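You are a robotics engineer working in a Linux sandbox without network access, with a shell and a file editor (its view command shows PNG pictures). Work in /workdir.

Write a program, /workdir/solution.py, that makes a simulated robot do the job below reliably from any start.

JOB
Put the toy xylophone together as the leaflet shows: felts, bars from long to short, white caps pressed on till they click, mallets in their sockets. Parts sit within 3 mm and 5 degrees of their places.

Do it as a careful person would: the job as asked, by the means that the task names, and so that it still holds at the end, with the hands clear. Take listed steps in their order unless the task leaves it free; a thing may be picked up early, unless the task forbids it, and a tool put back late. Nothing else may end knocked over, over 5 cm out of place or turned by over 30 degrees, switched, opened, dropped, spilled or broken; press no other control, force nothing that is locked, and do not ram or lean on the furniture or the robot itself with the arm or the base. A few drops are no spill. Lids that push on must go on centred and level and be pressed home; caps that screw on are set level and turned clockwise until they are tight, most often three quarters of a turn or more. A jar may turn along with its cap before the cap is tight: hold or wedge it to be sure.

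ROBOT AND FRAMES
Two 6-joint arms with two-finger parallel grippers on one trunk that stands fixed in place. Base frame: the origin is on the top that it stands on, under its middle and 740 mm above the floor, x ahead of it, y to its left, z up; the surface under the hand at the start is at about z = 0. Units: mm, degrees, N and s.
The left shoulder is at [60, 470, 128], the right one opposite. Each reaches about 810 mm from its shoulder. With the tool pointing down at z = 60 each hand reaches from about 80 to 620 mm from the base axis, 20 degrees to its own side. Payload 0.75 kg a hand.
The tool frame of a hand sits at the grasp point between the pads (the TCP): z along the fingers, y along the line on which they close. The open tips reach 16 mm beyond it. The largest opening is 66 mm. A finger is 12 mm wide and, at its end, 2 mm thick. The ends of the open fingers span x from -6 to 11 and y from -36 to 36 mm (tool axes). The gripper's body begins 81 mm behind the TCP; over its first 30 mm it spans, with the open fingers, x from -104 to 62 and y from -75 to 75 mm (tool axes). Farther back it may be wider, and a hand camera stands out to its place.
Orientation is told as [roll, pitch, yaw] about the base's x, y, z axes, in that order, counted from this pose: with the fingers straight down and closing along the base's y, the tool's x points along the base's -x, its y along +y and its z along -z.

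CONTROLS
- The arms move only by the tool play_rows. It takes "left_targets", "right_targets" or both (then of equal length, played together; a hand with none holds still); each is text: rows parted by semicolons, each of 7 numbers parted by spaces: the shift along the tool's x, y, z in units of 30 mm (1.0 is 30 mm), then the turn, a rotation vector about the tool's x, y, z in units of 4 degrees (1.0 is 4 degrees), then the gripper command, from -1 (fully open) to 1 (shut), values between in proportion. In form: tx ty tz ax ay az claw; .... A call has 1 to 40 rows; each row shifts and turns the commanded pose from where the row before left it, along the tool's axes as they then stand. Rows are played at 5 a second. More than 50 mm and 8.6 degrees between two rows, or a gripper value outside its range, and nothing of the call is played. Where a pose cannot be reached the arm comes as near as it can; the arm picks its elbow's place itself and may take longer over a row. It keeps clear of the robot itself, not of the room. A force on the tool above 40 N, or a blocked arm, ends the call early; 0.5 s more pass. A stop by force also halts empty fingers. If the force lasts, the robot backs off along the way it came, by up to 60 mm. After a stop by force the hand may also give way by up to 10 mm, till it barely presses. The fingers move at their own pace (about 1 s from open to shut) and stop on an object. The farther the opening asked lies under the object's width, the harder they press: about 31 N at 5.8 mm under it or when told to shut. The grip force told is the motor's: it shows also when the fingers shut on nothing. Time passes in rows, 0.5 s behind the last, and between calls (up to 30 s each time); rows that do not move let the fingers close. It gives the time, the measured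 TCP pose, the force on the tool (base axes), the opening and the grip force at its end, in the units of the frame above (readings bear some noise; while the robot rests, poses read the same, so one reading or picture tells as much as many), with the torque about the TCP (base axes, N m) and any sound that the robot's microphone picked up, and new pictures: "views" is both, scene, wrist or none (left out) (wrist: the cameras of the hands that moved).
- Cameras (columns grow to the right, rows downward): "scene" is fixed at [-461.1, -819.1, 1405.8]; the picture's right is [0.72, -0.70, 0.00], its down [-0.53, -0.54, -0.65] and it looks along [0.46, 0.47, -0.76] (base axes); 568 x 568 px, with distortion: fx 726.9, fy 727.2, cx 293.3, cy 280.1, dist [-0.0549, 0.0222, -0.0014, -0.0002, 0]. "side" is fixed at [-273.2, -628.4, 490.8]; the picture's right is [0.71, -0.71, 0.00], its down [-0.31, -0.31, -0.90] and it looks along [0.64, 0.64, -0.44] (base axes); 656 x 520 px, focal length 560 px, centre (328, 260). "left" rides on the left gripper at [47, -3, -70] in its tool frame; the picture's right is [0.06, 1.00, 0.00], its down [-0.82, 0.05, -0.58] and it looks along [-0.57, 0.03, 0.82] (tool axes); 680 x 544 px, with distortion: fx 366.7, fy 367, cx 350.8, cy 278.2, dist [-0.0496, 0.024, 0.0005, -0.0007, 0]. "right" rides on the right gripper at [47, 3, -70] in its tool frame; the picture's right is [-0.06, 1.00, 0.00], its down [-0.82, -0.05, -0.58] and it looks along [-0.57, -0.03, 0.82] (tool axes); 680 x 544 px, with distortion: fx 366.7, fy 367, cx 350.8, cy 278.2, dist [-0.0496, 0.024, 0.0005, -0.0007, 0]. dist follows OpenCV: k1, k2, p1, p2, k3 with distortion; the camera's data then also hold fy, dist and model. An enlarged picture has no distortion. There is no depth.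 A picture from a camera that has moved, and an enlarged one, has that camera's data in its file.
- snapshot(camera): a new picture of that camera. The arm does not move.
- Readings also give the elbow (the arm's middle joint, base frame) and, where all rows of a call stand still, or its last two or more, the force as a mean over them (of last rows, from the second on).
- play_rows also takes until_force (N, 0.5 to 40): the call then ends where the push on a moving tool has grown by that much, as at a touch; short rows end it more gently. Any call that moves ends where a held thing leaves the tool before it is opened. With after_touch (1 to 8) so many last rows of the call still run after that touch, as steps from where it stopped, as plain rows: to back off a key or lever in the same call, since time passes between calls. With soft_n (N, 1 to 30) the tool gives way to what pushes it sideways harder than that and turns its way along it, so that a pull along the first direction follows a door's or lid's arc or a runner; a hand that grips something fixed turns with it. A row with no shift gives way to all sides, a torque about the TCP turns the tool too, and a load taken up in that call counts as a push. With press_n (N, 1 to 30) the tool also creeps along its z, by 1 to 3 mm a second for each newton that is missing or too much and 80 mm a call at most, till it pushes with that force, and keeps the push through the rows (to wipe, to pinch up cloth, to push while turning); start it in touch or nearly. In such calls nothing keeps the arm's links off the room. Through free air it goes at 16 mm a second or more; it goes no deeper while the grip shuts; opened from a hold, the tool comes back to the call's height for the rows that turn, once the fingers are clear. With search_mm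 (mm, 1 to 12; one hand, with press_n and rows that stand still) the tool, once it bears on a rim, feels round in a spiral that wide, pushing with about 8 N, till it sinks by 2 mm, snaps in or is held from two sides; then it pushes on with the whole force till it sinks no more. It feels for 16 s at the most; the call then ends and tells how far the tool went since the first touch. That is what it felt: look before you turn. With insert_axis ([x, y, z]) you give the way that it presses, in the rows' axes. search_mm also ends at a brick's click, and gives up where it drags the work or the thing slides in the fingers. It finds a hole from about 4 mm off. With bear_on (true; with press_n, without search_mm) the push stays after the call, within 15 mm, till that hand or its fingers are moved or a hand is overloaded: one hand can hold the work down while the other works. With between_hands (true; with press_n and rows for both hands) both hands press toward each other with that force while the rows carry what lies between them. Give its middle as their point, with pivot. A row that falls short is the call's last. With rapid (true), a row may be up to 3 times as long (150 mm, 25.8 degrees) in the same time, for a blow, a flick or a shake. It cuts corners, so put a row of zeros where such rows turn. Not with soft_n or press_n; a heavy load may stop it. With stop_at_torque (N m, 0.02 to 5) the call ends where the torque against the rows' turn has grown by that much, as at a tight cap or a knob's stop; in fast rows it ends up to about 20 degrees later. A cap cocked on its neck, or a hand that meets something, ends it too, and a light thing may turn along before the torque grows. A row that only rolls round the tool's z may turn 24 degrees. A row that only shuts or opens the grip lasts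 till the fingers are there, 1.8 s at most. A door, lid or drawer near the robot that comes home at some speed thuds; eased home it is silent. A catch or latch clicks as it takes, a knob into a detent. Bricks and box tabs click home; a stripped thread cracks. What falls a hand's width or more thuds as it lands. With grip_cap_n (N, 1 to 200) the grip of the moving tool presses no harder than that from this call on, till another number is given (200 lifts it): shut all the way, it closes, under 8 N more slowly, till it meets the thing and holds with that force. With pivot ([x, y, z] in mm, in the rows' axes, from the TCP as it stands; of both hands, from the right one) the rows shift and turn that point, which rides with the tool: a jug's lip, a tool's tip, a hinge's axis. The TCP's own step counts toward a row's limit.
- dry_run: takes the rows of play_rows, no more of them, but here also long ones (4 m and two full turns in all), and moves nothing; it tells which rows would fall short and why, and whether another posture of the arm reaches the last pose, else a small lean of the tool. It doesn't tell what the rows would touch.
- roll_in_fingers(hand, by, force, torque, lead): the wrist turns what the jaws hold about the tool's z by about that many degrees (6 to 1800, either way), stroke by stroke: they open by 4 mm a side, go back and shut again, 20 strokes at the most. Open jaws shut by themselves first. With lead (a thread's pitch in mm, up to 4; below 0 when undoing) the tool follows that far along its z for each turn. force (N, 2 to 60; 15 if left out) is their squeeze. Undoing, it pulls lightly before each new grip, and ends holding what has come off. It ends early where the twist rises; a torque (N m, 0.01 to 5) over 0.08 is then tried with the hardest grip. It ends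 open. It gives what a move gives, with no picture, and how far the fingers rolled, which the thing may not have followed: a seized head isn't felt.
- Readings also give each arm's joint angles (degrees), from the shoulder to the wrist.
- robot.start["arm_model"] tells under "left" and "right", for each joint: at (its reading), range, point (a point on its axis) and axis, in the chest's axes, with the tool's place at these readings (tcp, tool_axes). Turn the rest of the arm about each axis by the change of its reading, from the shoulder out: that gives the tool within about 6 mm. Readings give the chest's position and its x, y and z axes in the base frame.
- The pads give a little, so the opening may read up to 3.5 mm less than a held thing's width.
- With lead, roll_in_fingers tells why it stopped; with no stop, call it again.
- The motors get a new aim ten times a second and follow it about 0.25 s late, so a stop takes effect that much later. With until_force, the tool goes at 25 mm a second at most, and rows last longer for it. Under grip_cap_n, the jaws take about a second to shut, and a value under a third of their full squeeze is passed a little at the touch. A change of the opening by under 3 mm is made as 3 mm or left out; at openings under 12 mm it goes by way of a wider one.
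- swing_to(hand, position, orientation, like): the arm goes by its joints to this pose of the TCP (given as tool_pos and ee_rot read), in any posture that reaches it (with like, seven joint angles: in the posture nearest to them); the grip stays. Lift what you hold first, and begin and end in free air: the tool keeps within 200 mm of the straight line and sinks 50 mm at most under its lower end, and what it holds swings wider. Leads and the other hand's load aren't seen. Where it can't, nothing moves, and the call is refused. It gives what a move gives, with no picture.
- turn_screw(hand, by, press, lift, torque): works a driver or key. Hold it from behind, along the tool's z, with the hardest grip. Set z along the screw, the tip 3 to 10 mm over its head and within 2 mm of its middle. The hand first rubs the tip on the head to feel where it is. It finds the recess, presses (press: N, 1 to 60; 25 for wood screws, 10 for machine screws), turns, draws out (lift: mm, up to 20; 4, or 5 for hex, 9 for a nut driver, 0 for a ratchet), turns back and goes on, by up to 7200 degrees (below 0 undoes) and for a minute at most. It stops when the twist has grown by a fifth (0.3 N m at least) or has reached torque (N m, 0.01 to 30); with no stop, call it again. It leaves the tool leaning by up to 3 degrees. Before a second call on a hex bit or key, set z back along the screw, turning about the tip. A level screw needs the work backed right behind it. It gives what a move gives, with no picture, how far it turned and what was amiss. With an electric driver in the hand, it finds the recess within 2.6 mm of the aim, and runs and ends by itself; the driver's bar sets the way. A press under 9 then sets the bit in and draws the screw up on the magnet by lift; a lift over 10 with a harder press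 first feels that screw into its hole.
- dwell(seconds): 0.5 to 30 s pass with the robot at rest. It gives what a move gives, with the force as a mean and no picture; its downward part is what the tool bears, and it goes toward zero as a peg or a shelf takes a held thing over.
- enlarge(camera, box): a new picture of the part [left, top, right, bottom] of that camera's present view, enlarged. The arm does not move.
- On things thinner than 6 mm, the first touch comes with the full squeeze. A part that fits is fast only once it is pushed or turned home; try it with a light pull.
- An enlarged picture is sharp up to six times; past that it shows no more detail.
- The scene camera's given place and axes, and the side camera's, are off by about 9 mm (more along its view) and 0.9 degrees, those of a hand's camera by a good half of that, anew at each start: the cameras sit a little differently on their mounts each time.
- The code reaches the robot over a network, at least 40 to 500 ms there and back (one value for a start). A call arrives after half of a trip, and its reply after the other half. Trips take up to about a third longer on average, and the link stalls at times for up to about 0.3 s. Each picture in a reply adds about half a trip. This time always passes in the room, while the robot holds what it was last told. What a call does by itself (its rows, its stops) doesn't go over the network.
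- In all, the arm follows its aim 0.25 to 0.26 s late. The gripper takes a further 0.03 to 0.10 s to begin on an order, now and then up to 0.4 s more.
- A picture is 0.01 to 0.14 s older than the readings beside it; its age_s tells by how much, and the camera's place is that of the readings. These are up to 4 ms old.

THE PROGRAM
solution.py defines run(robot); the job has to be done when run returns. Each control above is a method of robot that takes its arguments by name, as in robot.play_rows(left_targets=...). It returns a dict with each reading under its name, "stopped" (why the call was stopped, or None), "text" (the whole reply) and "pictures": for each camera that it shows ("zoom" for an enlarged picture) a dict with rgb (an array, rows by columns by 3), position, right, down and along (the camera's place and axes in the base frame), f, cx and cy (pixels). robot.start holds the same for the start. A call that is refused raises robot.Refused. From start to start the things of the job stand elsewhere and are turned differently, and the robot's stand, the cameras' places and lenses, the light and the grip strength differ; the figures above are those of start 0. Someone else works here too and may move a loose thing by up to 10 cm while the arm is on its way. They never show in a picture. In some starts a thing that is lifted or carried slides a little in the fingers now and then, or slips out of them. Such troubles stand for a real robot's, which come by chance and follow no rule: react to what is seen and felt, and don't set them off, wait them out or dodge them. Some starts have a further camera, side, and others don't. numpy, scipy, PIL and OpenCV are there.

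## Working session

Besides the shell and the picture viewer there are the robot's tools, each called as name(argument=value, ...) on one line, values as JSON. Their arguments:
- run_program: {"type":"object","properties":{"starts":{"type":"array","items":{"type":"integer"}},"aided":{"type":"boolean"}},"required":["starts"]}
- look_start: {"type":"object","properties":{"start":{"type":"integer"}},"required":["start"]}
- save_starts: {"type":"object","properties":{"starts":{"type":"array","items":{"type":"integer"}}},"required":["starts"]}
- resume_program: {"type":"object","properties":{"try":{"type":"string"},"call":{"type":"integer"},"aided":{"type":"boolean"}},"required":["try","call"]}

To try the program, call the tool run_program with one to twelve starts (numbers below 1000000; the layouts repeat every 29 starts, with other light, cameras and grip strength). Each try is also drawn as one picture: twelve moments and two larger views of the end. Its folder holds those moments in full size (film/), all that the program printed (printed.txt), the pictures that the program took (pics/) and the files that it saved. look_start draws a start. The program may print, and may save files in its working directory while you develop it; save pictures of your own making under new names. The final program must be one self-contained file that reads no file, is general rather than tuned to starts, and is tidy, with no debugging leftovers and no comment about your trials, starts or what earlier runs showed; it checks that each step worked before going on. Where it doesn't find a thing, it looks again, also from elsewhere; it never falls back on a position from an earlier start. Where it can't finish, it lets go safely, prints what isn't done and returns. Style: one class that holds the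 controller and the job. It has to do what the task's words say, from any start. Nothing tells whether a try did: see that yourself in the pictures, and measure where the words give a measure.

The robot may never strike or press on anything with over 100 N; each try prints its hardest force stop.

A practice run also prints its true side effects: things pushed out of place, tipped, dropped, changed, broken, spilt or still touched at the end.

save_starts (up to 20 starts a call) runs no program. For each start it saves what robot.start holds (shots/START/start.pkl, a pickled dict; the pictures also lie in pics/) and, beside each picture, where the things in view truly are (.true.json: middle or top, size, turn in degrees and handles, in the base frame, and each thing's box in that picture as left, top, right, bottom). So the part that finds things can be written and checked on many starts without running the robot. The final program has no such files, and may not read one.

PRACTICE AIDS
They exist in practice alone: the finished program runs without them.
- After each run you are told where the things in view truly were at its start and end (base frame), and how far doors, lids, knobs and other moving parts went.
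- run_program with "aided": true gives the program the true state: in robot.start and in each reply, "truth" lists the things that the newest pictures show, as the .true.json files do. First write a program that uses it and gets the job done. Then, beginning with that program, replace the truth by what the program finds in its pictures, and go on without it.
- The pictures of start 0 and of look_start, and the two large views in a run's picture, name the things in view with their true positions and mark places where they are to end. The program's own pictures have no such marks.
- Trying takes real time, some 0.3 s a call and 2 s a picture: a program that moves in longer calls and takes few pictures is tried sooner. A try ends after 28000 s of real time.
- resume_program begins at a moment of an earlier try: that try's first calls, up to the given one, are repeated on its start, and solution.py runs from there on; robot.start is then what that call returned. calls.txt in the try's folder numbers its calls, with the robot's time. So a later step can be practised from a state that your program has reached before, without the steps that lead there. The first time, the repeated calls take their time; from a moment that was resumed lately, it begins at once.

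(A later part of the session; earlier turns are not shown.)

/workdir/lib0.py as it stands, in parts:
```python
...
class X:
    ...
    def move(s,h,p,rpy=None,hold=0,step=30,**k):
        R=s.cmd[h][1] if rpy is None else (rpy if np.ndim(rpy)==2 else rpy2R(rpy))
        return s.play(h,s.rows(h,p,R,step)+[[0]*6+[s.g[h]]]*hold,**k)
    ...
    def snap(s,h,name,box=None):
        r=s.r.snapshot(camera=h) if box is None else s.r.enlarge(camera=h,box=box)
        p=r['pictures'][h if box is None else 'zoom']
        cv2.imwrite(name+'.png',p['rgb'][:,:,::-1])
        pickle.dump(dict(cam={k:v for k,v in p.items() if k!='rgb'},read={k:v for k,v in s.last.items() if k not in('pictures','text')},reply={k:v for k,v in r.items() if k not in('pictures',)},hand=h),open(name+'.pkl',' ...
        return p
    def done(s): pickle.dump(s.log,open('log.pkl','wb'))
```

run_program(starts=[0])

```text
start 0: the program ran to its end; ended at 81 s after 71 calls; force stops 0; side effects: none; picture: runs/004_start0/film.png
truly, at the start (base frame, mm): xylophone frame middle [334.0, 22.0, 28.0], turned -83.0 degrees; felt strip middle [456.0, -10.0, 13.0], turned -90.0 degrees; felt strip middle [504.0, -10.0, 13.0], turned -90.0 degrees; red xylophone bar middle [301.0, -369.0, 5.0], turned 51.0 degrees; orange xylophone bar middle [313.0, 328.0, 5.0], turned 82.0 degrees; yellow xylophone bar middle [409.0, -302.0, 5.0], turned -87.0 degrees; green xylophone bar middle [163.0, 35.0, 5.0], turned 62.0 degrees; teal xylophone bar middle [434.0, 335.0, 5.0], turned -77.0 degrees; blue xylophone bar middle [93.0, -251.0, 5.0], turned -92.0 degrees; purple xylophone bar middle [86.0, 216.0, 5.0], turned 12.0 degrees; pink xylophone bar middle [162.0, -167.0, 5.0], turned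 98.0 degrees; wooden mallet middle [500.0, -326.0, 15.0], turned -175.0 degrees; wooden mallet middle [544.0, -322.0, 15.0], turned 5.0 degrees; pin cap middle [563.0, 234.0, 7.0], turned -103.0 degrees; pin cap middle [256.0, 295.0, 7.0], turned -41.0 degrees; pin cap middle [193.0, 179.0, 7.0], turned 136.0 degrees
truly, at the end (base frame, mm): xylophone frame middle [334.0, 22.0, 28.0], turned -83.0 degrees; felt strip middle [456.0, -10.0, 13.0], turned -90.0 degrees; felt strip middle [504.0, -10.0, 13.0], turned -90.0 degrees; red xylophone bar middle [301.0, -369.0, 5.0], turned 51.0 degrees; orange xylophone bar middle [313.0, 328.0, 5.0], turned 82.0 degrees; yellow xylophone bar middle [409.0, -302.0, 5.0], turned -87.0 degrees; green xylophone bar middle [163.0, 35.0, 5.0], turned 62.0 degrees; teal xylophone bar middle [434.0, 335.0, 5.0], turned -77.0 degrees; blue xylophone bar middle [93.0, -251.0, 5.0], turned -92.0 degrees; purple xylophone bar middle [86.0, 216.0, 5.0], turned 12.0 degrees; pink xylophone bar middle [162.0, -167.0, 5.0], turned 98.0 degrees; wooden mallet middle [500.0, -326.0, 15.0], turned -175.0 degrees; wooden mallet middle [544.0, -322.0, 15.0], turned 5.0 degrees; pin cap middle [563.0, 234.0, 7.0], turned -103.0 degrees; pin cap middle [256.0, 295.0, 7.0], turned -41.0 degrees; pin cap middle [193.0, 179.0, 7.0], turned 136.0 degrees
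 [0.1 0.  0.1] F [-4.6, 7.2, -3.6] w 66.0 q [57.3, 18.0, 0.0, 86.0, 0.0, 76.1, 57.3] 
ax2 1 t 50.5 pos [297.8 100.1 122.9] err [-0.2  2.1 -1.1] roterr [0.2 0.1 0.1] F [-4.1, 6.9, -3.3] w 66.0 q [57.3, 18.0, 0.0, 85.9, 0.0, 76.3, 57.3] 
ax2 1 t 51.5 pos [298.   99.9 123.8] err [ 0.   1.9 -1.2] roterr [0.2 0.1 0.1] F [-4.2, 6.7, -3.0] w 66.0 q [57.3, 18.0, 0.0, 85.8, 0.0, 76.5, 57.4] 
ax2 1 t 52.6 pos [298.   99.9 123.8] err [ 0.   1.9 -2.2] roterr [0.2 0.1 0.1] F [-4.3, 6.7, -2.7] w 66.0 q [57.3, 18.0, 0.0, 85.8, 0.0, 76.5, 57.4] 
ax2 1 t 53.6 pos [297.9  99.4 125. ] err [-0.1  1.4 -2. ] roterr [0.2 0.1 0.1] F [-5.1, 8.0, -3.1] w 66.0 q [57.3, 18.0, 0.0, 85.5, 0.0, 76.7, 57.4] 
ax2 1 t 54.7 pos [297.7  99.8 125.1] err [-0.3  1.8 -2.9] roterr [0.3 0.2 0.1] F [-3.5, 6.7, -3.0] w 66.0 q [57.3, 18.0, 0.0, 85.5, 0.0, 76.8, 57.4] 
ax2 -1 t 55.7 pos [297.7  99.7 125.2] err [-0.3  1.7 -1.8] roterr [0.3 0.1 0.1] F [-4.4, 7.3, -1.2] w 66.0 q [57.3, 18.0, 0.0, 85.5, 0.0, 76.8, 57.4] 
ax2 -1 t 56.8 pos [297.6  99.6 125.2] err [-0.4  1.6 -0.8] roterr [0.3 0.1 0.1] F [-4.2, 7.1, -1.3] w 66.0 q [57.3, 18.0, 0.0, 85.5, 0.0, 76.8, 57.4] 
ax2 -1 t 57.8 pos [297.7  99.4 125.2] err [-0.3  1.4  0.2] roterr [0.2 0.1 0.1] F [-2.9, 4.8, 0.5] w 66.0 q [57.3, 18.0, 0.0, 85.5, 0.0, 76.8, 57.4] 
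ax2 -1 t 58.9 pos [298.2  98.8 125. ] err [0.2 0.8 1. ] roterr [0.  0.  0.1] F [-0.1, -1.2, 2.1] w 66.0 q [57.3, 18.0, 0.0, 85.5, 0.0, 76.6, 57.4] 
ax2 -1 t 59.9 pos [298.4  98.6 125. ] err [0.4 0.6 2. ] roterr [ 0.  -0.1  0.1] F [-1.3, 1.5, 1.6] w 66.0 q [57.3, 18.0, 0.0, 85.5, 0.0, 76.5, 57.4] 
ax2 -1 t 60.9 pos [298.7  97.8 125.3] err [ 0.7 -0.2  3.3] roterr [-0.2 -0.2  0.1] F [1.4, -1.5, 2.7] w 66.0 q [57.3, 18.0, 0.0, 85.5, 0.0, 76.2, 57.4] 
ax2 -1 t 62.0 pos [298.8  97.7 124.5] err [ 0.8 -0.3  3.5] roterr [-0.3 -0.2  0.1] F [2.6, -1.9, 3.7] w 66.0 q [57.3, 18.0, 0.0, 85.6, 0.0, 76.0, 57.4] 
ax2 -1 t 63.0 pos [298.9  97.5 124.4] err [ 0.9 -0.5  4.4] roterr [-0.4 -0.3  0.1] F [1.4, -2.5, 4.1] w 66.0 q [57.3, 18.0, 0.0, 85.6, 0.0, 76.0, 57.4] 
ax2 -1 t 64.1 pos [298.9  97.6 123.8] err [ 0.9 -0.4  4.8] roterr [-0.4 -0.3  0.1] F [-0.4, -0.9, 3.9] w 66.0 q [57.3, 18.0, 0.0, 85.7, 0.0, 75.7, 57.4] 
ax2 -1 t 65.1 pos [299.1  97.4 123.4] err [ 1.1 -0.6  5.4] roterr [-0.5 -0.3  0.1] F [1.0, 0.2, 5.0] w 66.0 q [57.3, 18.1, 0.0, 85.8, 0.0, 75.6, 57.4] 
 t 80.3 pos [201.4 102.2  80.4] err [1.4 2.2 0.4] roterr [ 0.2 -0.  -0.3] F [-0.1, 8.1, -0.4] w 66.0 q [85.8, 11.6, 0.0, 112.0, -40.9, 60.8, 107.5]
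```

```bash
cd /workdir; d=$(ls -d runs/* | tail -1); echo $d; cut -c1-190 $d/printed.txt | sed 's/ \+/ /g'
```

```text
runs/004_start0
start t 0.0 pos [319.4 149. 216.6] err [0. 0. 0.] roterr [0. 0. 0.] F [-0.9, 0.3, 0.5] w 66.0 q [51.0, 11.0, 0.0, 78.1, 0.1, 91.8, 50.7] 
zero t 1.1 pos [319.3 149.2 216.6] err [-0.1 0.2 0. ] roterr [0. 0. 0.] F [-3.7, 2.5, -4.1] w 66.0 q [51.0, 11.0, 0.0, 78.1, 0.1, 91.8, 50.7] 
zero t 2.4 pos [319.3 149.2 216.6] err [-0.1 0.2 0. ] roterr [0. 0. 0.] F [-3.3, 3.5, -2.8] w 66.0 q [51.0, 11.0, 0.0, 78.1, 0.1, 91.8, 50.7] 
mv t 6.4 pos [300.6 100.1 125.1] err [0.6 0.1 5.1] roterr [-0.4 -0.3 -0. ] F [1.2, -1.4, 3.9] w 66.0 q [56.9, 17.8, 0.0, 85.9, 0.0, 75.9, 56.9] 
zero t 7.6 pos [300.8 99.9 124.6] err [ 0.8 -0.1 4.6] roterr [-0.4 -0.3 -0. ] F [0.9, -0.7, 4.5] w 66.0 q [56.9, 17.8, 0.0, 86.0, 0.0, 75.7, 56.9] 
zero t 8.9 pos [300.8 99.9 124.6] err [ 0.8 -0.1 4.6] roterr [-0.4 -0.3 -0. ] F [0.9, -0.8, 5.2] w 66.0 q [56.9, 17.8, 0.0, 86.0, 0.0, 75.7, 56.9] 
ax0 1 t 9.9 pos [301. 99.7 123.6] err [ 0. -0.3 3.6] roterr [-0.4 -0.2 -0. ] F [-2.4, 2.2, 1.7] w 66.0 q [56.9, 17.9, 0.0, 86.0, 0.0, 75.7, 56.9] 
ax0 1 t 11.0 pos [301. 99.7 123.6] err [-1. -0.3 3.6] roterr [-0.3 -0.2 -0. ] F [-1.5, 3.0, 2.0] w 66.0 q [56.9, 17.9, 0.0, 86.0, 0.0, 75.7, 56.9] 
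ax0 1 t 12.0 pos [301.1 100.1 122.6] err [-1.9 0.1 2.6] roterr [-0.2 -0.2 0.1] F [-4.7, 4.7, -0.2] w 66.0 q [56.9, 18.0, 0.0, 86.0, 0.0, 75.7, 56.9] 
ax0 1 t 13.0 pos [301.5 100.2 121.3] err [-2.5 0.2 1.3] roterr [-0.1 -0.1 0.1] F [-6.2, 8.7, -2.8] w 66.0 q [56.8, 18.2, 0.0, 86.0, 0.0, 75.7, 56.9] 
ax0 1 t 14.1 pos [302.8 100.2 121. ] err [-2.2 0.2 1. ] roterr [-0.1 -0.1 0.2] F [-6.4, 8.9, -1.5] w 66.0 q [56.7, 18.4, 0.0, 85.8, 0.0, 75.7, 56.8] 
ax0 1 t 15.1 pos [304. 99.9 121.8] err [-2. -0.1 1.8] roterr [-0.1 -0.1 0.2] F [-5.7, 8.7, -2.2] w 66.0 q [56.6, 18.5, 0.0, 85.5, 0.0, 75.9, 56.7] 
ax0 1 t 16.2 pos [304.6 100.6 121.7] err [-2.4 0.6 1.7] roterr [-0.1 -0.1 0.2] F [-5.2, 8.7, -1.0] w 66.0 q [56.5, 18.5, 0.0, 85.4, 0.0, 75.9, 56.6] 
ax0 1 t 17.2 pos [306.1 100.2 121.1] err [-1.9 0.2 1.1] roterr [-0.1 -0.1 0.2] F [-6.6, 8.7, -2.1] w 66.0 q [56.4, 18.7, 0.0, 85.2, 0.0, 76.0, 56.5] 
ax0 -1 t 18.2 pos [306.1 100.2 121.1] err [-0.9 0.2 1.1] roterr [-0.1 -0.1 0.2] F [-3.6, 4.0, -0.1] w 66.0 q [56.4, 18.7, 0.0, 85.2, 0.0, 76.0, 56.5] 
ax0 -1 t 19.3 pos [306.1 100.2 121.1] err [0.1 0.2 1.1] roterr [-0.1 -0.1 0.2] F [-3.7, 5.2, -0.6] w 66.0 q [56.4, 18.7, 0.0, 85.2, 0.0, 76.0, 56.5] 
ax0 -1 t 20.3 pos [306.1 100.2 121.1] err [1.1 0.2 1.1] roterr [-0.1 -0.1 0.2] F [-1.0, 2.0, 1.0] w 66.0 q [56.4, 18.7, 0.0, 85.2, 0.0, 76.0, 56.5] 
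ax0 -1 t 21.4 pos [306.1 100.2 121.1] err [2.1 0.2 1.1] roterr [-0.1 -0.1 0.2] F [2.2, -3.6, 2.5] w 66.0 q [56.4, 18.7, 0.0, 85.2, 0.0, 76.0, 56.5] 
ax0 -1 t 22.4 pos [304.8 100.4 120.5] err [1.8 0.4 0.5] roterr [0. 0. 0.2] F [3.1, -5.2, 3.2] w 66.0 q [56.5, 18.7, 0.0, 85.4, 0.0, 76.0, 56.6] 
ax0 -1 t 23.5 pos [303.5 99.8 119.8] err [ 1.5 -0.2 -0.2] roterr [0.1 0.1 0.2] F [3.9, -5.2, 2.9] w 66.0 q [56.7, 18.7, 0.0, 85.5, 0.0, 76.0, 56.8] 
ax0 -1 t 24.5 pos [302.3 99.7 119.7] err [ 1.3 -0.3 -0.3] roterr [0.1 0.1 0.1] F [3.6, -4.9, 1.2] w 66.0 q [56.8, 18.7, 0.0, 85.5, 0.0, 75.9, 56.9] 
ax0 -1 t 25.5 pos [301.8 100.3 118.3] err [ 1.8 0.3 -1.7] roterr [0.3 0.2 0.2] F [5.0, -7.2, 2.4] w 66.0 q [56.8, 18.7, 0.0, 85.8, 0.0, 75.9, 56.9] 
ax0 -1 t 26.6 pos [300.9 99.7 118.4] err [ 1.9 -0.3 -1.6] roterr [0.3 0.1 0.1] F [4.9, -7.1, 1.4] w 66.0 q [57.0, 18.7, 0.0, 85.8, 0.0, 75.8, 57.0] 
ax0 -1 t 27.6 pos [299.3 99.7 117.1] err [ 1.3 -0.3 -2.9] roterr [0.4 0.2 0.1] F [6.2, -8.8, 0.8] w 66.0 q [57.1, 18.7, 0.0, 86.1, 0.0, 75.7, 57.2] 
ax1 1 t 28.7 pos [298.6 100.9 115.2] err [ 0.6 -0.1 -4.8] roterr [0.6 0.3 0.1] F [4.8, -8.4, 1.1] w 66.0 q [57.1, 18.7, 0.0, 86.4, 0.0, 75.6, 57.2] 
ax1 1 t 29.7 pos [298.3 101.1 114.4] err [ 0.3 -0.9 -5.6] roterr [0.7 0.4 0.1] F [6.2, -10.9, 1.0] w 66.0 q [57.1, 18.7, 0.0, 86.6, 0.0, 75.5, 57.2] 
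ax1 1 t 30.7 pos [297.6 102. 113.5] err [-0.4 -1. -6.5] roterr [0.8 0.5 0.1] F [7.4, -11.8, 0.6] w 66.0 q [57.1, 18.6, 0.0, 86.9, 0.0, 75.4, 57.2] 
ax1 1 t 31.8 pos [297.5 102.6 114.1] err [-0.5 -1.4 -5.9] roterr [0.7 0.4 0.1] F [7.4, -10.8, 0.3] w 66.0 q [57.1, 18.4, 0.0, 87.0, 0.0, 75.4, 57.2] 
ax1 1 t 32.8 pos [297. 103.2 114.8] err [-1. -1.8 -5.2] roterr [0.7 0.4 0.1] F [7.3, -12.0, -0.2] w 66.0 q [57.1, 18.2, 0.0, 87.2, 0.0, 75.4, 57.2] 
ax1 1 t 33.9 pos [297.5 104.8 114.2] err [-0.5 -1.2 -5.8] roterr [0.8 0.5 0.1] F [7.3, -11.5, -0.1] w 66.0 q [57.0, 18.1, 0.0, 87.5, 0.0, 75.3, 57.1] 
ax1 1 t 34.9 pos [296.6 105.7 113.6] err [-1.4 -1.3 -6.4] roterr [0.8 0.5 0.1] F [7.4, -12.1, -0.7] w 66.0 q [57.0, 18.0, 0.0, 87.9, 0.0, 75.1, 57.1] 
ax1 1 t 35.9 pos [296.6 105.9 113.8] err [-1.4 -2.1 -6.2] roterr [0.8 0.5 0.1] F [7.7, -11.4, 0.9] w 66.0 q [57.0, 17.9, 0.0, 87.9, 0.0, 75.1, 57.0] 
ax1 -1 t 37.0 pos [296.9 106.1 113.8] err [-1.1 -0.9 -6.2] roterr [0.8 0.5 0.1] F [4.0, -6.2, -1.9] w 66.0 q [56.9, 17.9, 0.0, 87.9, 0.0, 75.1, 57.0] 
ax1 -1 t 38.0 pos [296.9 106.1 113.8] err [-1.1 0.1 -6.2] roterr [0.8 0.5 0.1] F [3.4, -5.7, -2.4] w 66.0 q [56.9, 17.9, 0.0, 87.9, 0.0, 75.1, 57.0] 
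ax1 -1 t 39.0 pos [296.9 106.1 113.8] err [-1.1 1.1 -6.2] roterr [0.8 0.5 0.1] F [0.7, -1.3, -2.9] w 66.0 q [56.9, 17.9, 0.0, 87.9, 0.0, 75.1, 57.0] 
ax1 -1 t 40.1 pos [297.5 105.3 115. ] err [-0.5 1.3 -5. ] roterr [0.6 0.4 0.1] F [-2.4, 2.8, -4.6] w 66.0 q [56.9, 17.9, 0.0, 87.7, 0.0, 75.2, 57.0] 
ax1 -1 t 41.1 pos [297.6 105.2 115. ] err [-0.4 2.2 -5. ] roterr [0.6 0.4 0.1] F [-2.4, 3.1, -2.6] w 66.0 q [56.9, 17.9, 0.0, 87.6, 0.0, 75.2, 57.0] 
ax1 -1 t 42.2 pos [298.3 103.8 116.9] err [ 0.3 1.8 -3.1] roterr [0.3 0.2 0.1] F [-4.5, 6.7, -3.0] w 66.0 q [56.9, 17.9, 0.0, 87.3, 0.0, 75.2, 57.0] 
ax1 -1 t 43.2 pos [298.3 102.9 118.1] err [ 0.3 1.9 -1.9] roterr [0.3 0.1 0.1] F [-4.1, 6.6, -2.9] w 66.0 q [57.0, 17.9, 0.0, 87.0, 0.0, 75.4, 57.1] 
ax1 -1 t 44.2 pos [298.7 102. 119.2] err [ 0.7 2. -0.8] roterr [0.1 0. 0.1] F [-4.8, 8.5, -3.2] w 66.0 q [57.0, 17.9, 0.0, 86.8, 0.0, 75.4, 57.1] 
ax1 -1 t 45.3 pos [298.3 101. 120.1] err [0.3 2. 0.1] roterr [0. 0. 0.1] F [-5.6, 10.1, -3.0] w 66.0 q [57.1, 17.9, 0.0, 86.7, 0.0, 75.4, 57.2] 
ax1 -1 t 46.3 pos [298.4 100.1 120.5] err [0.4 2.1 0.5] roterr [-0.1 -0.1 0.1] F [-5.7, 9.6, -2.4] w 66.0 q [57.2, 18.0, 0.0, 86.5, 0.0, 75.5, 57.3] 
ax2 1 t 47.4 pos [298.1 99.8 121.3] err [0.1 1.8 0.3] roterr [0. 0. 0.1] F [-5.1, 8.3, -2.6] w 66.0 q [57.3, 18.0, 0.0, 86.3, 0.0, 75.8, 57.3] 
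ax2 1 t 48.4 pos [298.1 99.8 121.3] err [ 0.1 1.8 -0.7] roterr [0. 0. 0.1] F [-4.2, 8.7, -2.7] w 66.0 q [57.3, 18.0, 0.0, 86.3, 0.0, 75.8, 57.3] 
ax2 1 t 49.5 pos [298.1 99.6 122.6] err [ 0.1 1.6 -0.4] roterr [0.1 0. 0.1] F [-4.6, 7.2, -3.6] w 66.0 q [57.3, 18.0, 0.0, 86.0, 0.0, 76.1, 57.3] 
ax2 1 t 50.5 pos [297.8 100.1 122.9] err [-0.2 2.1 -1.1] roterr [0.2 0.1 0.1] F [-4.1, 6.9, -3.3] w 66.0 q [57.3, 18.0, 0.0, 85.9, 0.0, 76.3, 57.3] 
ax2 1 t 51.5 pos [298. 99.9 123.8] err [ 0. 1.9 -1.2] roterr [0.2 0.1 0.1] F [-4.2, 6.7, -3.0] w 66.0 q [57.3, 18.0, 0.0, 85.8, 0.0, 76.5, 57.4] 
ax2 1 t 52.6 pos [298. 99.9 123.8] err [ 0. 1.9 -2.2] roterr [0.2 0.1 0.1] F [-4.3, 6.7, -2.7] w 66.0 q [57.3, 18.0, 0.0, 85.8, 0.0, 76.5, 57.4] 
ax2 1 t 53.6 pos [297.9 99.4 125. ] err [-0.1 1.4 -2. ] roterr [0.2 0.1 0.1] F [-5.1, 8.0, -3.1] w 66.0 q [57.3, 18.0, 0.0, 85.5, 0.0, 76.7, 57.4] 
ax2 1 t 54.7 pos [297.7 99.8 125.1] err [-0.3 1.8 -2.9] roterr [0.3 0.2 0.1] F [-3.5, 6.7, -3.0] w 66.0 q [57.3, 18.0, 0.0, 85.5, 0.0, 76.8, 57.4] 
ax2 -1 t 55.7 pos [297.7 99.7 125.2] err [-0.3 1.7 -1.8] roterr [0.3 0.1 0.1] F [-4.4, 7.3, -1.2] w 66.0 q [57.3, 18.0, 0.0, 85.5, 0.0, 76.8, 57.4] 
ax2 -1 t 56.8 pos [297.6 99.6 125.2] err [-0.4 1.6 -0.8] roterr [0.3 0.1 0.1] F [-4.2, 7.1, -1.3] w 66.0 q [57.3, 18.0, 0.0, 85.5, 0.0, 76.8, 57.4] 
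ax2 -1 t 57.8 pos [297.7 99.4 125.2] err [-0.3 1.4 0.2] roterr [0.2 0.1 0.1] F [-2.9, 4.8, 0.5] w 66.0 q [57.3, 18.0, 0.0, 85.5, 0.0, 76.8, 57.4] 
ax2 -1 t 58.9 pos [298.2 98.8 125. ] err [0.2 0.8 1. ] roterr [0. 0. 0.1] F [-0.1, -1.2, 2.1] w 66.0 q [57.3, 18.0, 0.0, 85.5, 0.0, 76.6, 57.4] 
ax2 -1 t 59.9 pos [298.4 98.6 125. ] err [0.4 0.6 2. ] roterr [ 0. -0.1 0.1] F [-1.3, 1.5, 1.6] w 66.0 q [57.3, 18.0, 0.0, 85.5, 0.0, 76.5, 57.4] 
ax2 -1 t 60.9 pos [298.7 97.8 125.3] err [ 0.7 -0.2 3.3] roterr [-0.2 -0.2 0.1] F [1.4, -1.5, 2.7] w 66.0 q [57.3, 18.0, 0.0, 85.5, 0.0, 76.2, 57.4] 
ax2 -1 t 62.0 pos [298.8 97.7 124.5] err [ 0.8 -0.3 3.5] roterr [-0.3 -0.2 0.1] F [2.6, -1.9, 3.7] w 66.0 q [57.3, 18.0, 0.0, 85.6, 0.0, 76.0, 57.4] 
ax2 -1 t 63.0 pos [298.9 97.5 124.4] err [ 0.9 -0.5 4.4] roterr [-0.4 -0.3 0.1] F [1.4, -2.5, 4.1] w 66.0 q [57.3, 18.0, 0.0, 85.6, 0.0, 76.0, 57.4] 
ax2 -1 t 64.1 pos [298.9 97.6 123.8] err [ 0.9 -0.4 4.8] roterr [-0.4 -0.3 0.1] F [-0.4, -0.9, 3.9] w 66.0 q [57.3, 18.0, 0.0, 85.7, 0.0, 75.7, 57.4] 
ax2 -1 t 65.1 pos [299.1 97.4 123.4] err [ 1.1 -0.6 5.4] roterr [-0.5 -0.3 0.1] F [1.0, 0.2, 5.0] w 66.0 q [57.3, 18.1, 0.0, 85.8, 0.0, 75.6, 57.4] 
 t 80.3 pos [201.4 102.2 80.4] err [1.4 2.2 0.4] roterr [ 0.2 -0. -0.3] F [-0.1, 8.1, -0.4] w 66.0 q [85.8, 11.6, 0.0, 112.0, -40.9, 60.8, 107.5] 
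```

```bash
cd /workdir; cat > mont.py <<'EOF'
import sys,cv2,numpy as np
out=sys.argv[1]; cols=int(sys.argv[2]); sc=float(sys.argv[3]); fs=sys.argv[4:]
ims=[]
for f in fs:
    im=cv2.imread(f); im=cv2.resize(im,(int(680*sc),int(544*sc)),interpolation=cv2.INTER_AREA)
    cv2.putText(im,f.split('/')[-1][:-4],(4,16),0,0.5,(0,0,0),3); cv2.putText(im,f.split('/')[-1][:-4],(4,16),0,0.5,(255,255,255),1); ims.append(im)
while len(ims)%cols: ims.append(ims[0]*0)
cv2.imwrite(out,np.vstack([np.hstack(ims[i:i+cols]) for i in range(0,len(ims),cols)]))
EOF
d=runs/004_start0; python3 mont.py v/m.png 3 1 $d/f0.png $d/f1.png $d/f2.png $d/f2z.png $d/f3.png $d/f4.png
```

```text
(no output)
```

View /workdir/v/m.png

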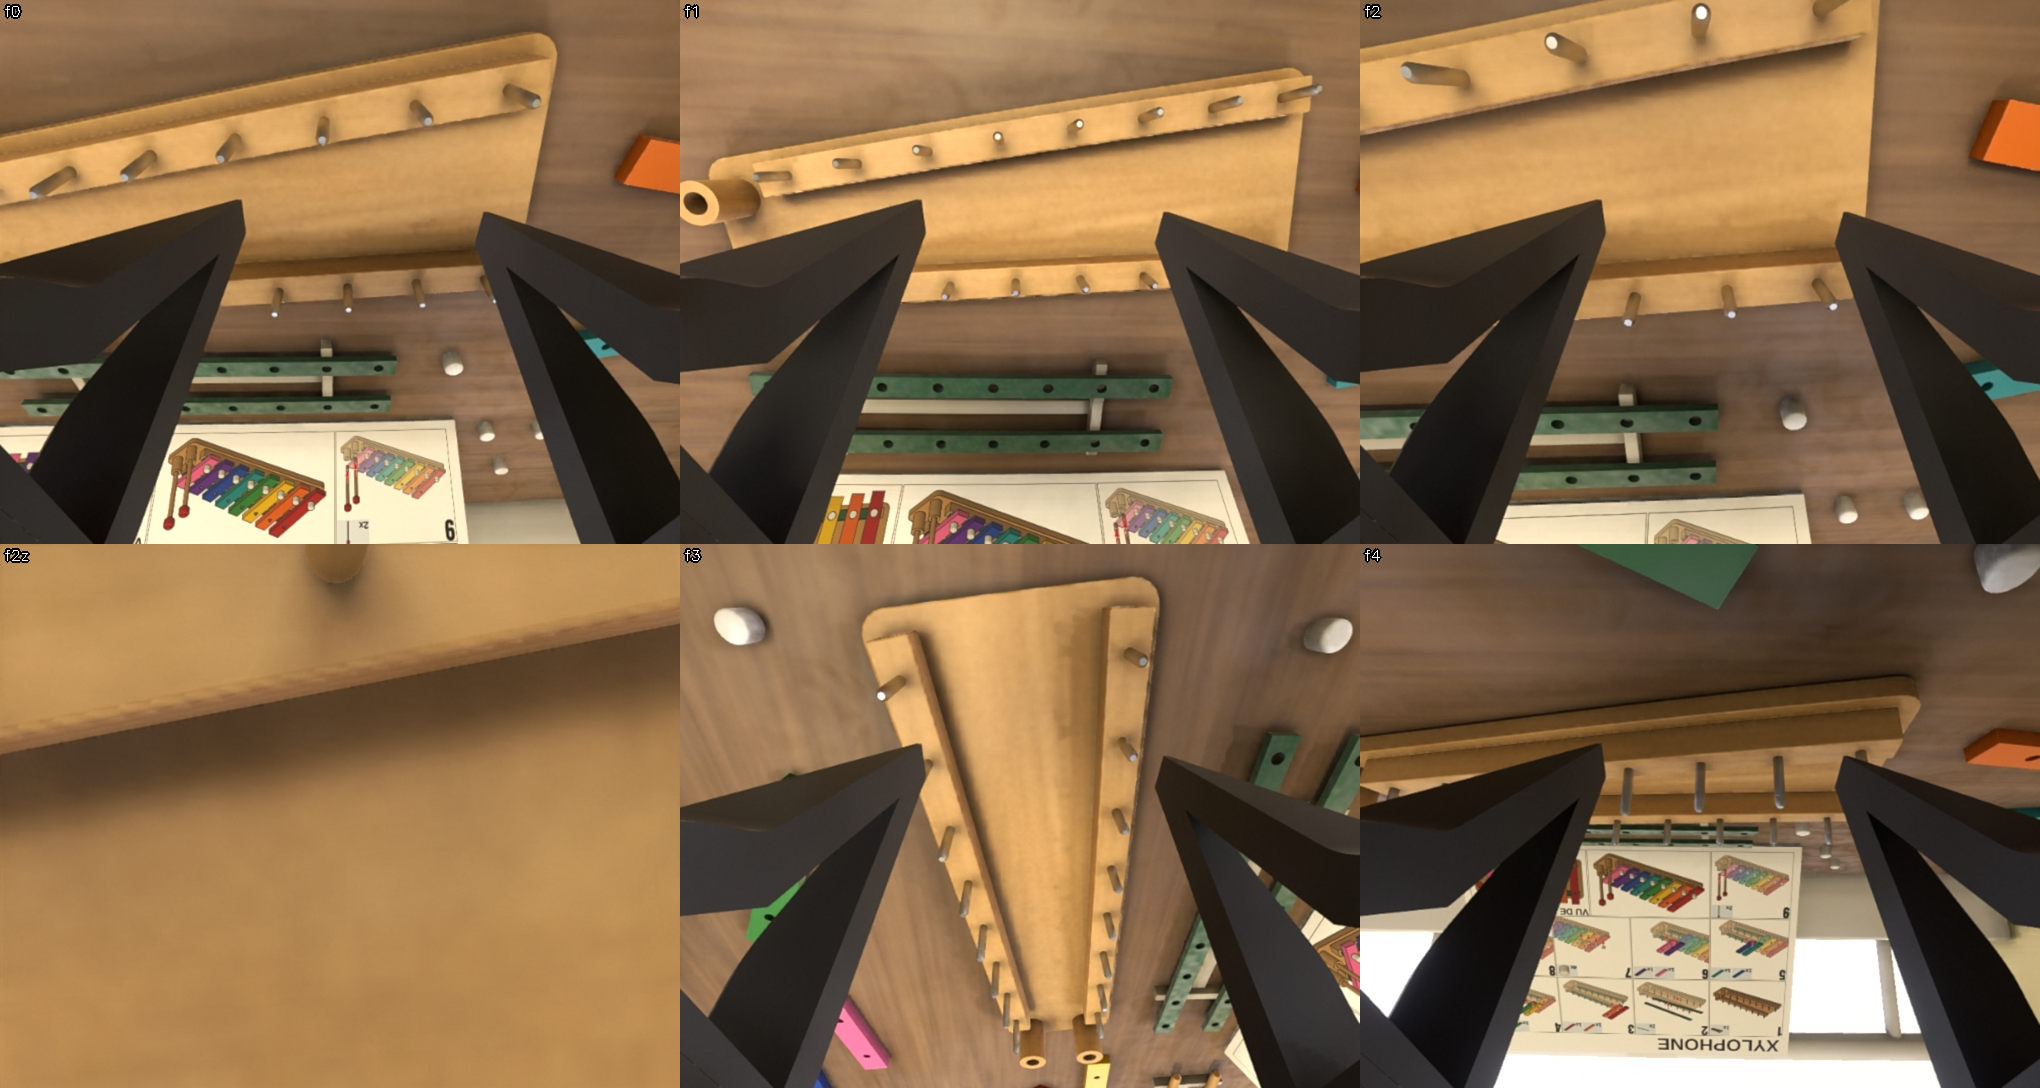

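```bash
cd /workdir; cat > e2.py <<'EOF'
def run(robot):
    x=X(robot)
    rng=np.random.default_rng(1)
    x.move('right',[250,-330,250],[0,0,0])
    h='left'
    x.move(h,[200,100,200],[0,0,0])
    x.move(h,[200,100,80],[0,-35,0],hold=2); x.snap(h,'g0',[260,190,480,330])
    x.move(h,[250,250,150],[0,0,-90])
    x.move(h,[310,260,70],[-25,0,-90]) if False else None
    x.move(h,[310,270,70],[0,-25,-90],hold=2); x.snap(h,'g1'); x.snap(h,'g1z',[240,150,480,342])
    x.move(h,[300,200,200],[0,0,0])
    x.move(h,[400,100,200],[0,10,0],hold=2); x.snap(h,'g2')
    x.move(h,[470,120,90],[0,0,0],hold=2); x.snap(h,'g3'); x.snap(h,'g3z',[230,0,480,200])
    x.move(h,[260,295,150],[0,0,0]); x.move(h,[256,295,45],[0,0,0],hold=2); x.snap(h,'g4')
    x.move(h,[250,330,250],[0,0,0])
    h='right'
    x.move(h,[350,-120,150],[0,0,0]); x.move(h,[350,-130,100],[0,0,0],hold=2); x.snap(h,'g5'); x.snap(h,'g5z',[230,0,480,200])
    x.move(h,[350,-220,100],[0,-30,90],hold=2); x.snap(h,'g6'); x.snap(h,'g6z',[240,150,480,342])
    x.move(h,[400,-320,200],[0,0,0]); x.move(h,[530,-320,110],[0,0,0],hold=2); x.snap(h,'g7'); x.snap(h,'g7z',[100,0,600,400])
    x.move(h,[420,-320,60],[0,-35,0],hold=2); x.snap(h,'g8')
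    x.move(h,[300,-369,150],[0,0,51]); x.move(h,[300,-369,50],[0,0,51],hold=2); x.snap(h,'g9')
    x.done()
EOF
cat lib0.py e2.py > solution.py
```

```text
(no output)
```

run_program(starts=[0])

```text
start 0: the program ran to its end; ended at 55 s after 34 calls; force stops 0; side effects: none; picture: runs/005_start0/film.png
truly, at the start (base frame, mm): xylophone frame middle [334.0, 22.0, 28.0], turned -83.0 degrees; felt strip middle [456.0, -10.0, 13.0], turned -90.0 degrees; felt strip middle [504.0, -10.0, 13.0], turned -90.0 degrees; red xylophone bar middle [301.0, -369.0, 5.0], turned 51.0 degrees; orange xylophone bar middle [313.0, 328.0, 5.0], turned 82.0 degrees; yellow xylophone bar middle [409.0, -302.0, 5.0], turned -87.0 degrees; green xylophone bar middle [163.0, 35.0, 5.0], turned 62.0 degrees; teal xylophone bar middle [434.0, 335.0, 5.0], turned -77.0 degrees; blue xylophone bar middle [93.0, -251.0, 5.0], turned -92.0 degrees; purple xylophone bar middle [86.0, 216.0, 5.0], turned 12.0 degrees; pink xylophone bar middle [162.0, -167.0, 5.0], turned 98.0 degrees; wooden mallet middle [500.0, -326.0, 15.0], turned -175.0 degrees; wooden mallet middle [544.0, -322.0, 15.0], turned 5.0 degrees; pin cap middle [563.0, 234.0, 7.0], turned -103.0 degrees; pin cap middle [256.0, 295.0, 7.0], turned -41.0 degrees; pin cap middle [193.0, 179.0, 7.0], turned 136.0 degrees
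truly, at the end (base frame, mm): xylophone frame middle [334.0, 22.0, 28.0], turned -83.0 degrees; felt strip middle [456.0, -10.0, 13.0], turned -90.0 degrees; felt strip middle [504.0, -10.0, 13.0], turned -90.0 degrees; red xylophone bar middle [301.0, -369.0, 5.0], turned 51.0 degrees; orange xylophone bar middle [313.0, 328.0, 5.0], turned 82.0 degrees; yellow xylophone bar middle [409.0, -302.0, 5.0], turned -87.0 degrees; green xylophone bar middle [163.0, 35.0, 5.0], turned 62.0 degrees; teal xylophone bar middle [434.0, 335.0, 5.0], turned -77.0 degrees; blue xylophone bar middle [93.0, -251.0, 5.0], turned -92.0 degrees; purple xylophone bar middle [86.0, 216.0, 5.0], turned 12.0 degrees; pink xylophone bar middle [162.0, -167.0, 5.0], turned 98.0 degrees; wooden mallet middle [500.0, -326.0, 15.0], turned -175.0 degrees; wooden mallet middle [544.0, -322.0, 15.0], turned 5.0 degrees; pin cap middle [563.0, 234.0, 7.0], turned -103.0 degrees; pin cap middle [256.0, 295.0, 7.0], turned -41.0 degrees; pin cap middle [193.0, 179.0, 7.0], turned 136.0 degrees
```

```bash
cd /workdir; d=$(ls -d runs/* | tail -1); python3 mont.py v/m.png 3 1 $d/g0.png $d/g1.png $d/g1z.png $d/g2.png $d/g3.png $d/g3z.png;  python3 mont.py v/m2.png 3 1 $d/g4.png $d/g5z.png $d/g6z.png $d/g7z.png $d/g8.png $d/g9.png
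```

```text
(no output)
```

View /workdir/v/m.png

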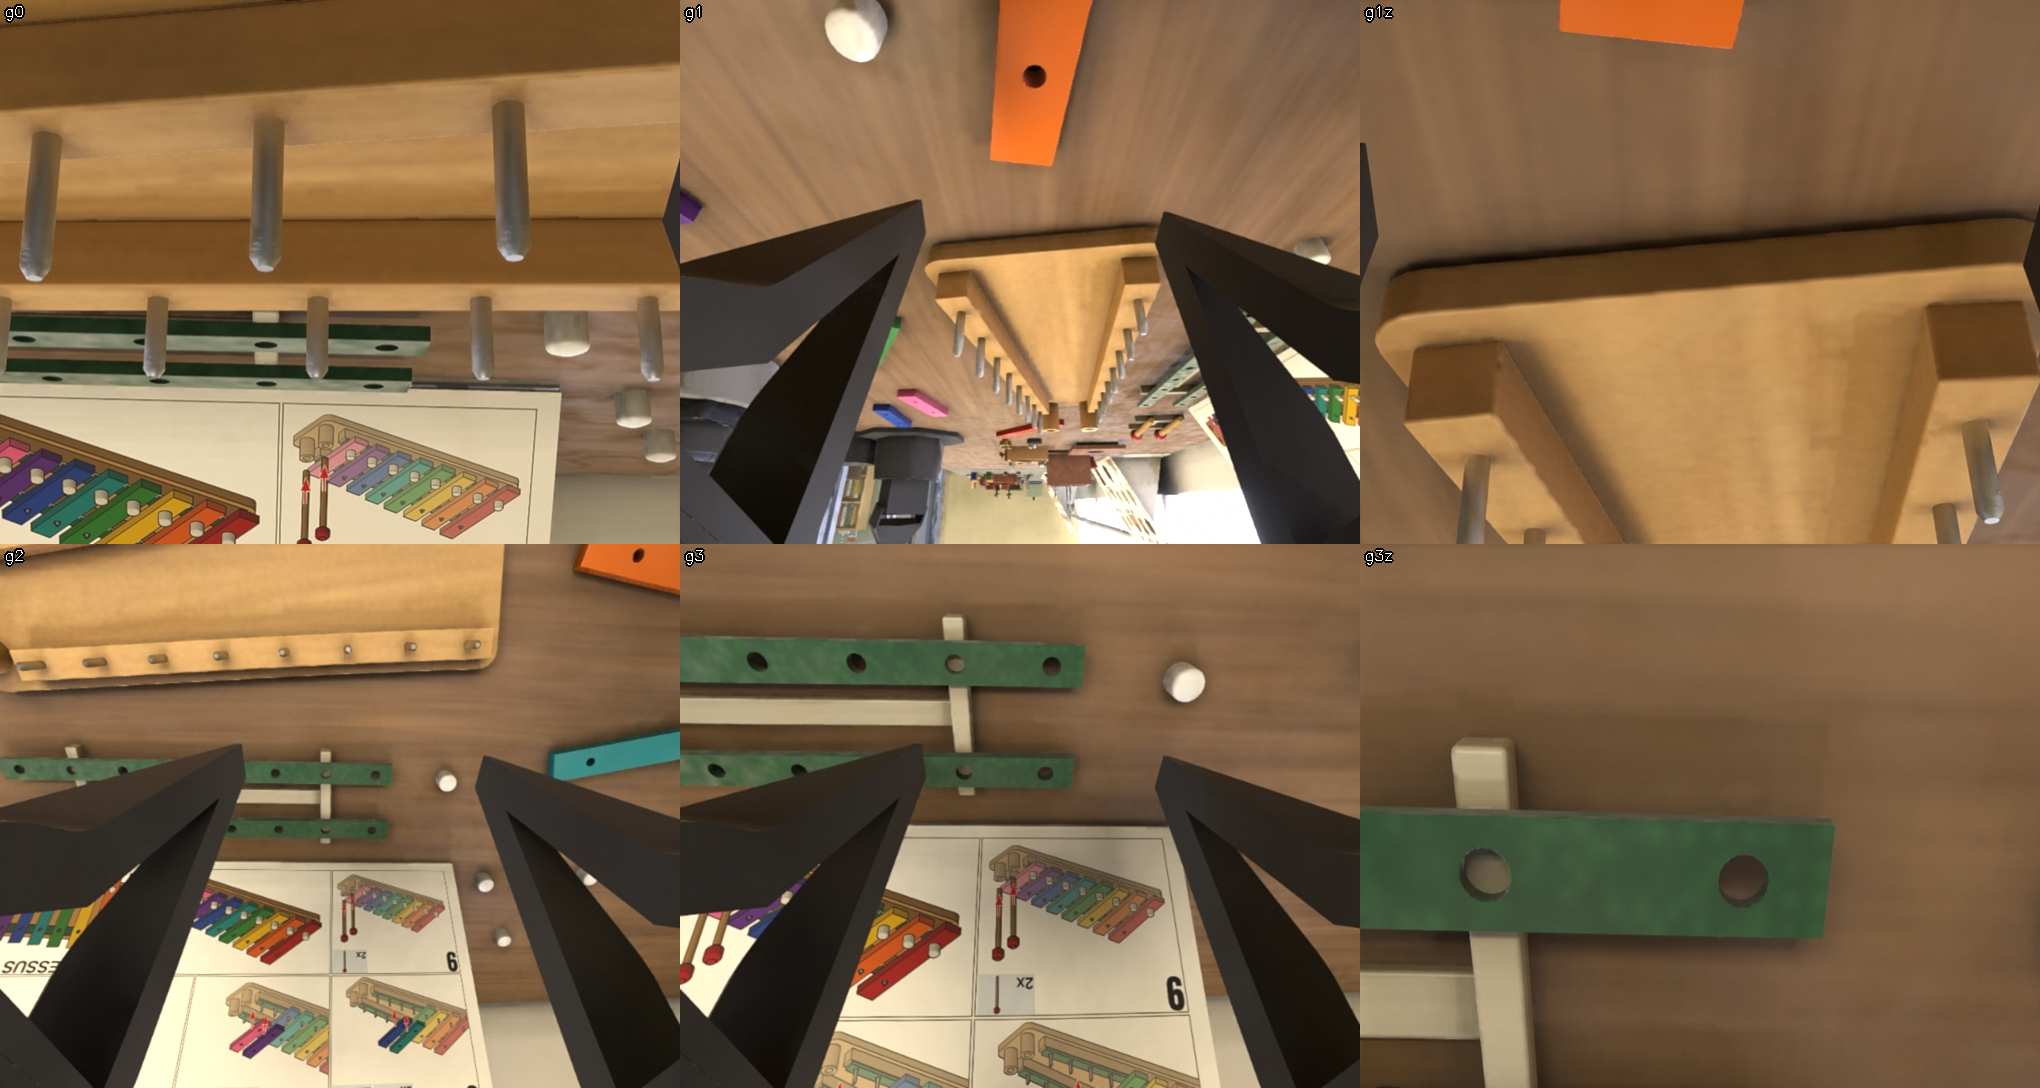

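View /workdir/v/m2.png

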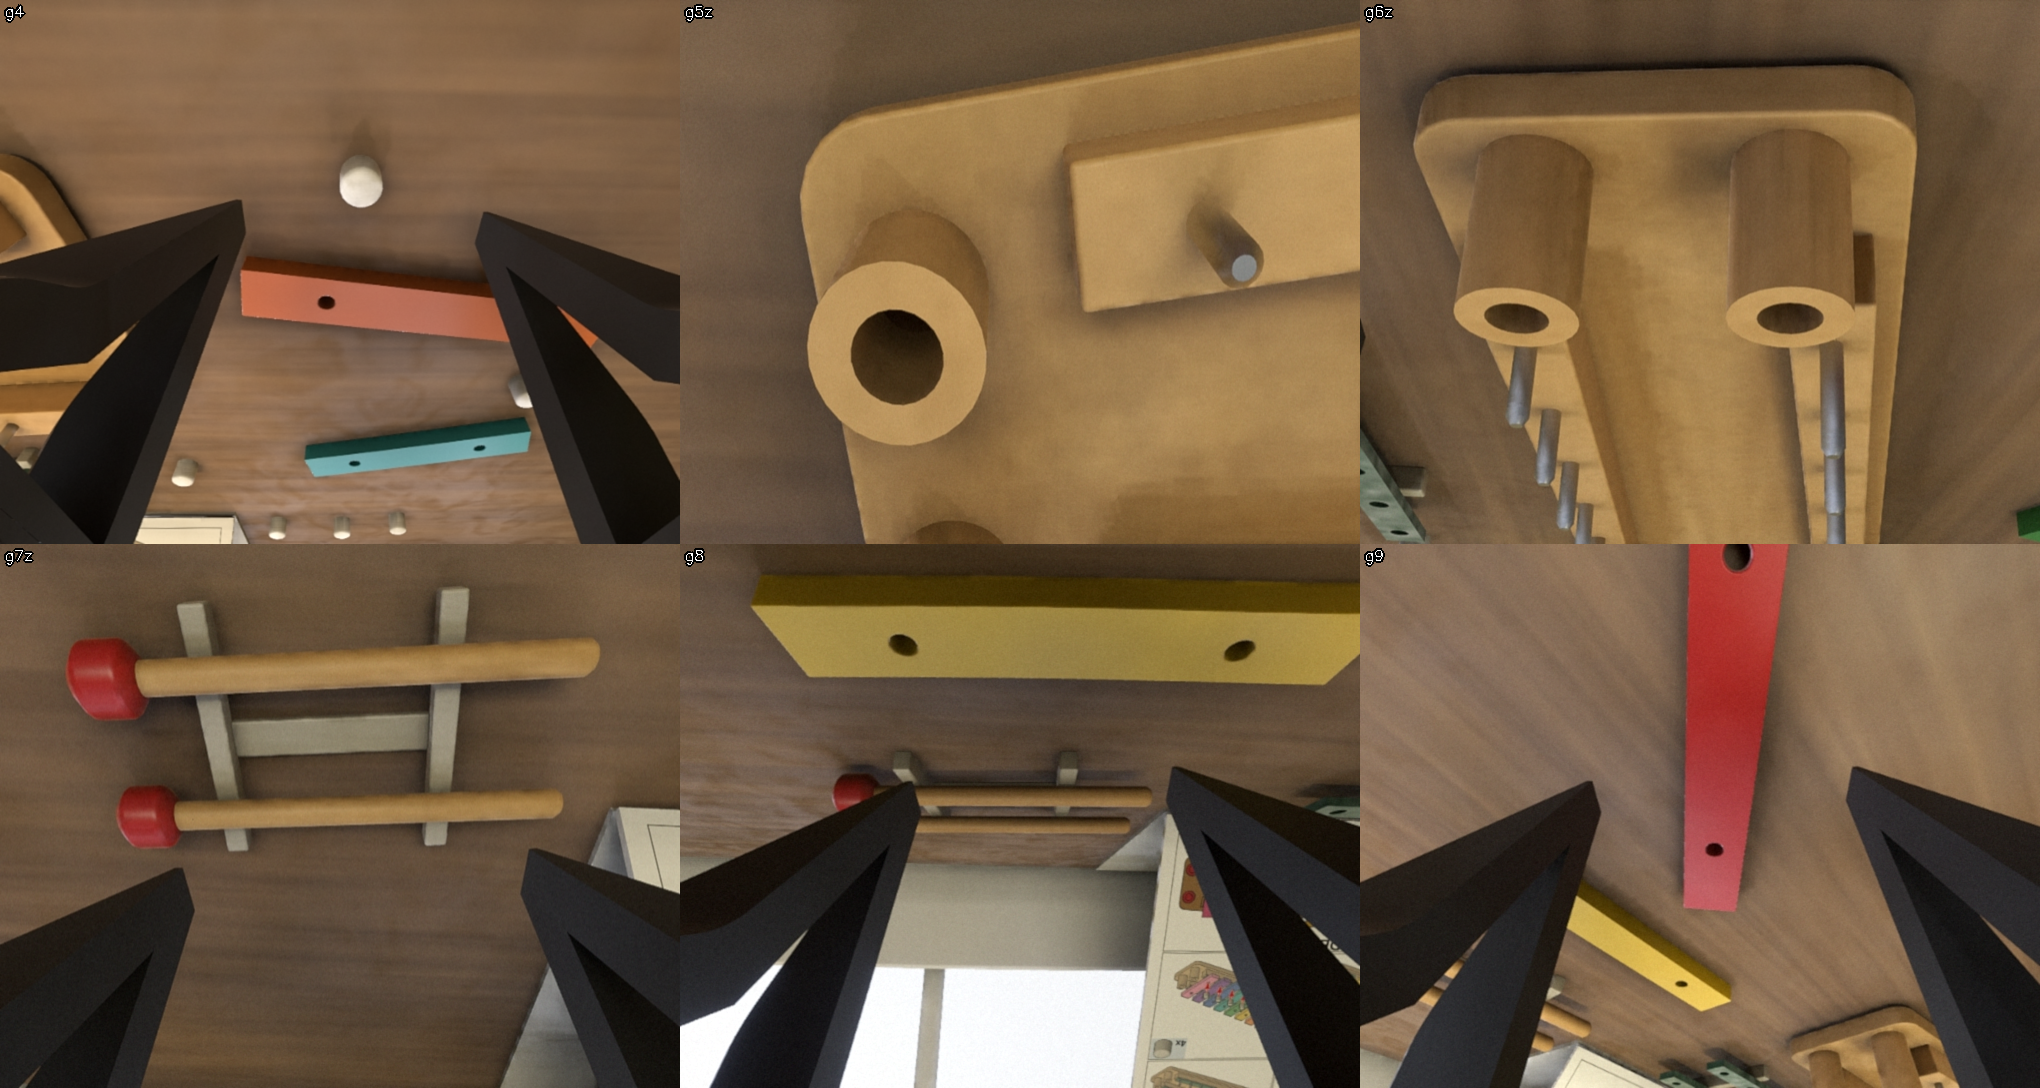

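```bash
cd /workdir
cat > ba0.py <<'EOF'
import numpy as np,cv2,pickle,json
def load(n):
    im=cv2.imread(n+'.png'); 
    try: c=pickle.load(open(n+'.pkl','rb'))['cam']
    except: c=json.load(open(n+'.json'))
    return im,c
def proj(c,P,R=None,p=None):
    if R is None: R=np.array([c['right'],c['down'],c['along']]).T; p=np.array(c['position'])
    q=(P-p)@R; x=q[:,0]/q[:,2]; y=q[:,1]/q[:,2]
    if 'dist' in c:
        k1,k2,p1,p2,k3=c['dist']; r=x*x+y*y; s=1+k1*r+k2*r*r
        x,y=x*s+2*p1*x*y+p2*(r+2*x*x),y*s+p1*(r+2*y*y)+2*p2*x*y
    return np.c_[c['f']*x+c['cx'],c.get('fy',c['f'])*y+c['cy']]
names=['runs/004_start0/f%d'%i for i in range(5)]+['runs/005_start0/'+n for n in 'g0 g1 g2 g5 g6 g6z g5z'.split()]
if __name__=='__main__':
    a=np.radians(-83); Rf=np.array([[np.cos(a),-np.sin(a),0],[np.sin(a),np.cos(a),0],[0,0,1]])
    i=np.arange(8); u=-150+38*i; v=47-2*i
    P=np.r_[np.c_[u,-v,u*0+55],np.c_[u,v,u*0+49],[[156,-20,46],[156,20,46]]]@Rf.T+[334,22,0]
    ims=[]
    for n in names:
        im,c=load(n)
        for k,(x,y) in enumerate(proj(c,P)):
            if abs(x)<2000 and abs(y)<2000: cv2.circle(im,(int(x),int(y)),3,(255,0,0),1); cv2.putText(im,str(k),(int(x)+3,int(y)),0,.4,(255,0,0),1)
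        ims.append(im[:544])
    cv2.imwrite('v/m.png',np.vstack([np.hstack(ims[i:i+3]) for i in (0,3,6)]))
EOF
python3 ba0.py
```

```text
(no output)
```

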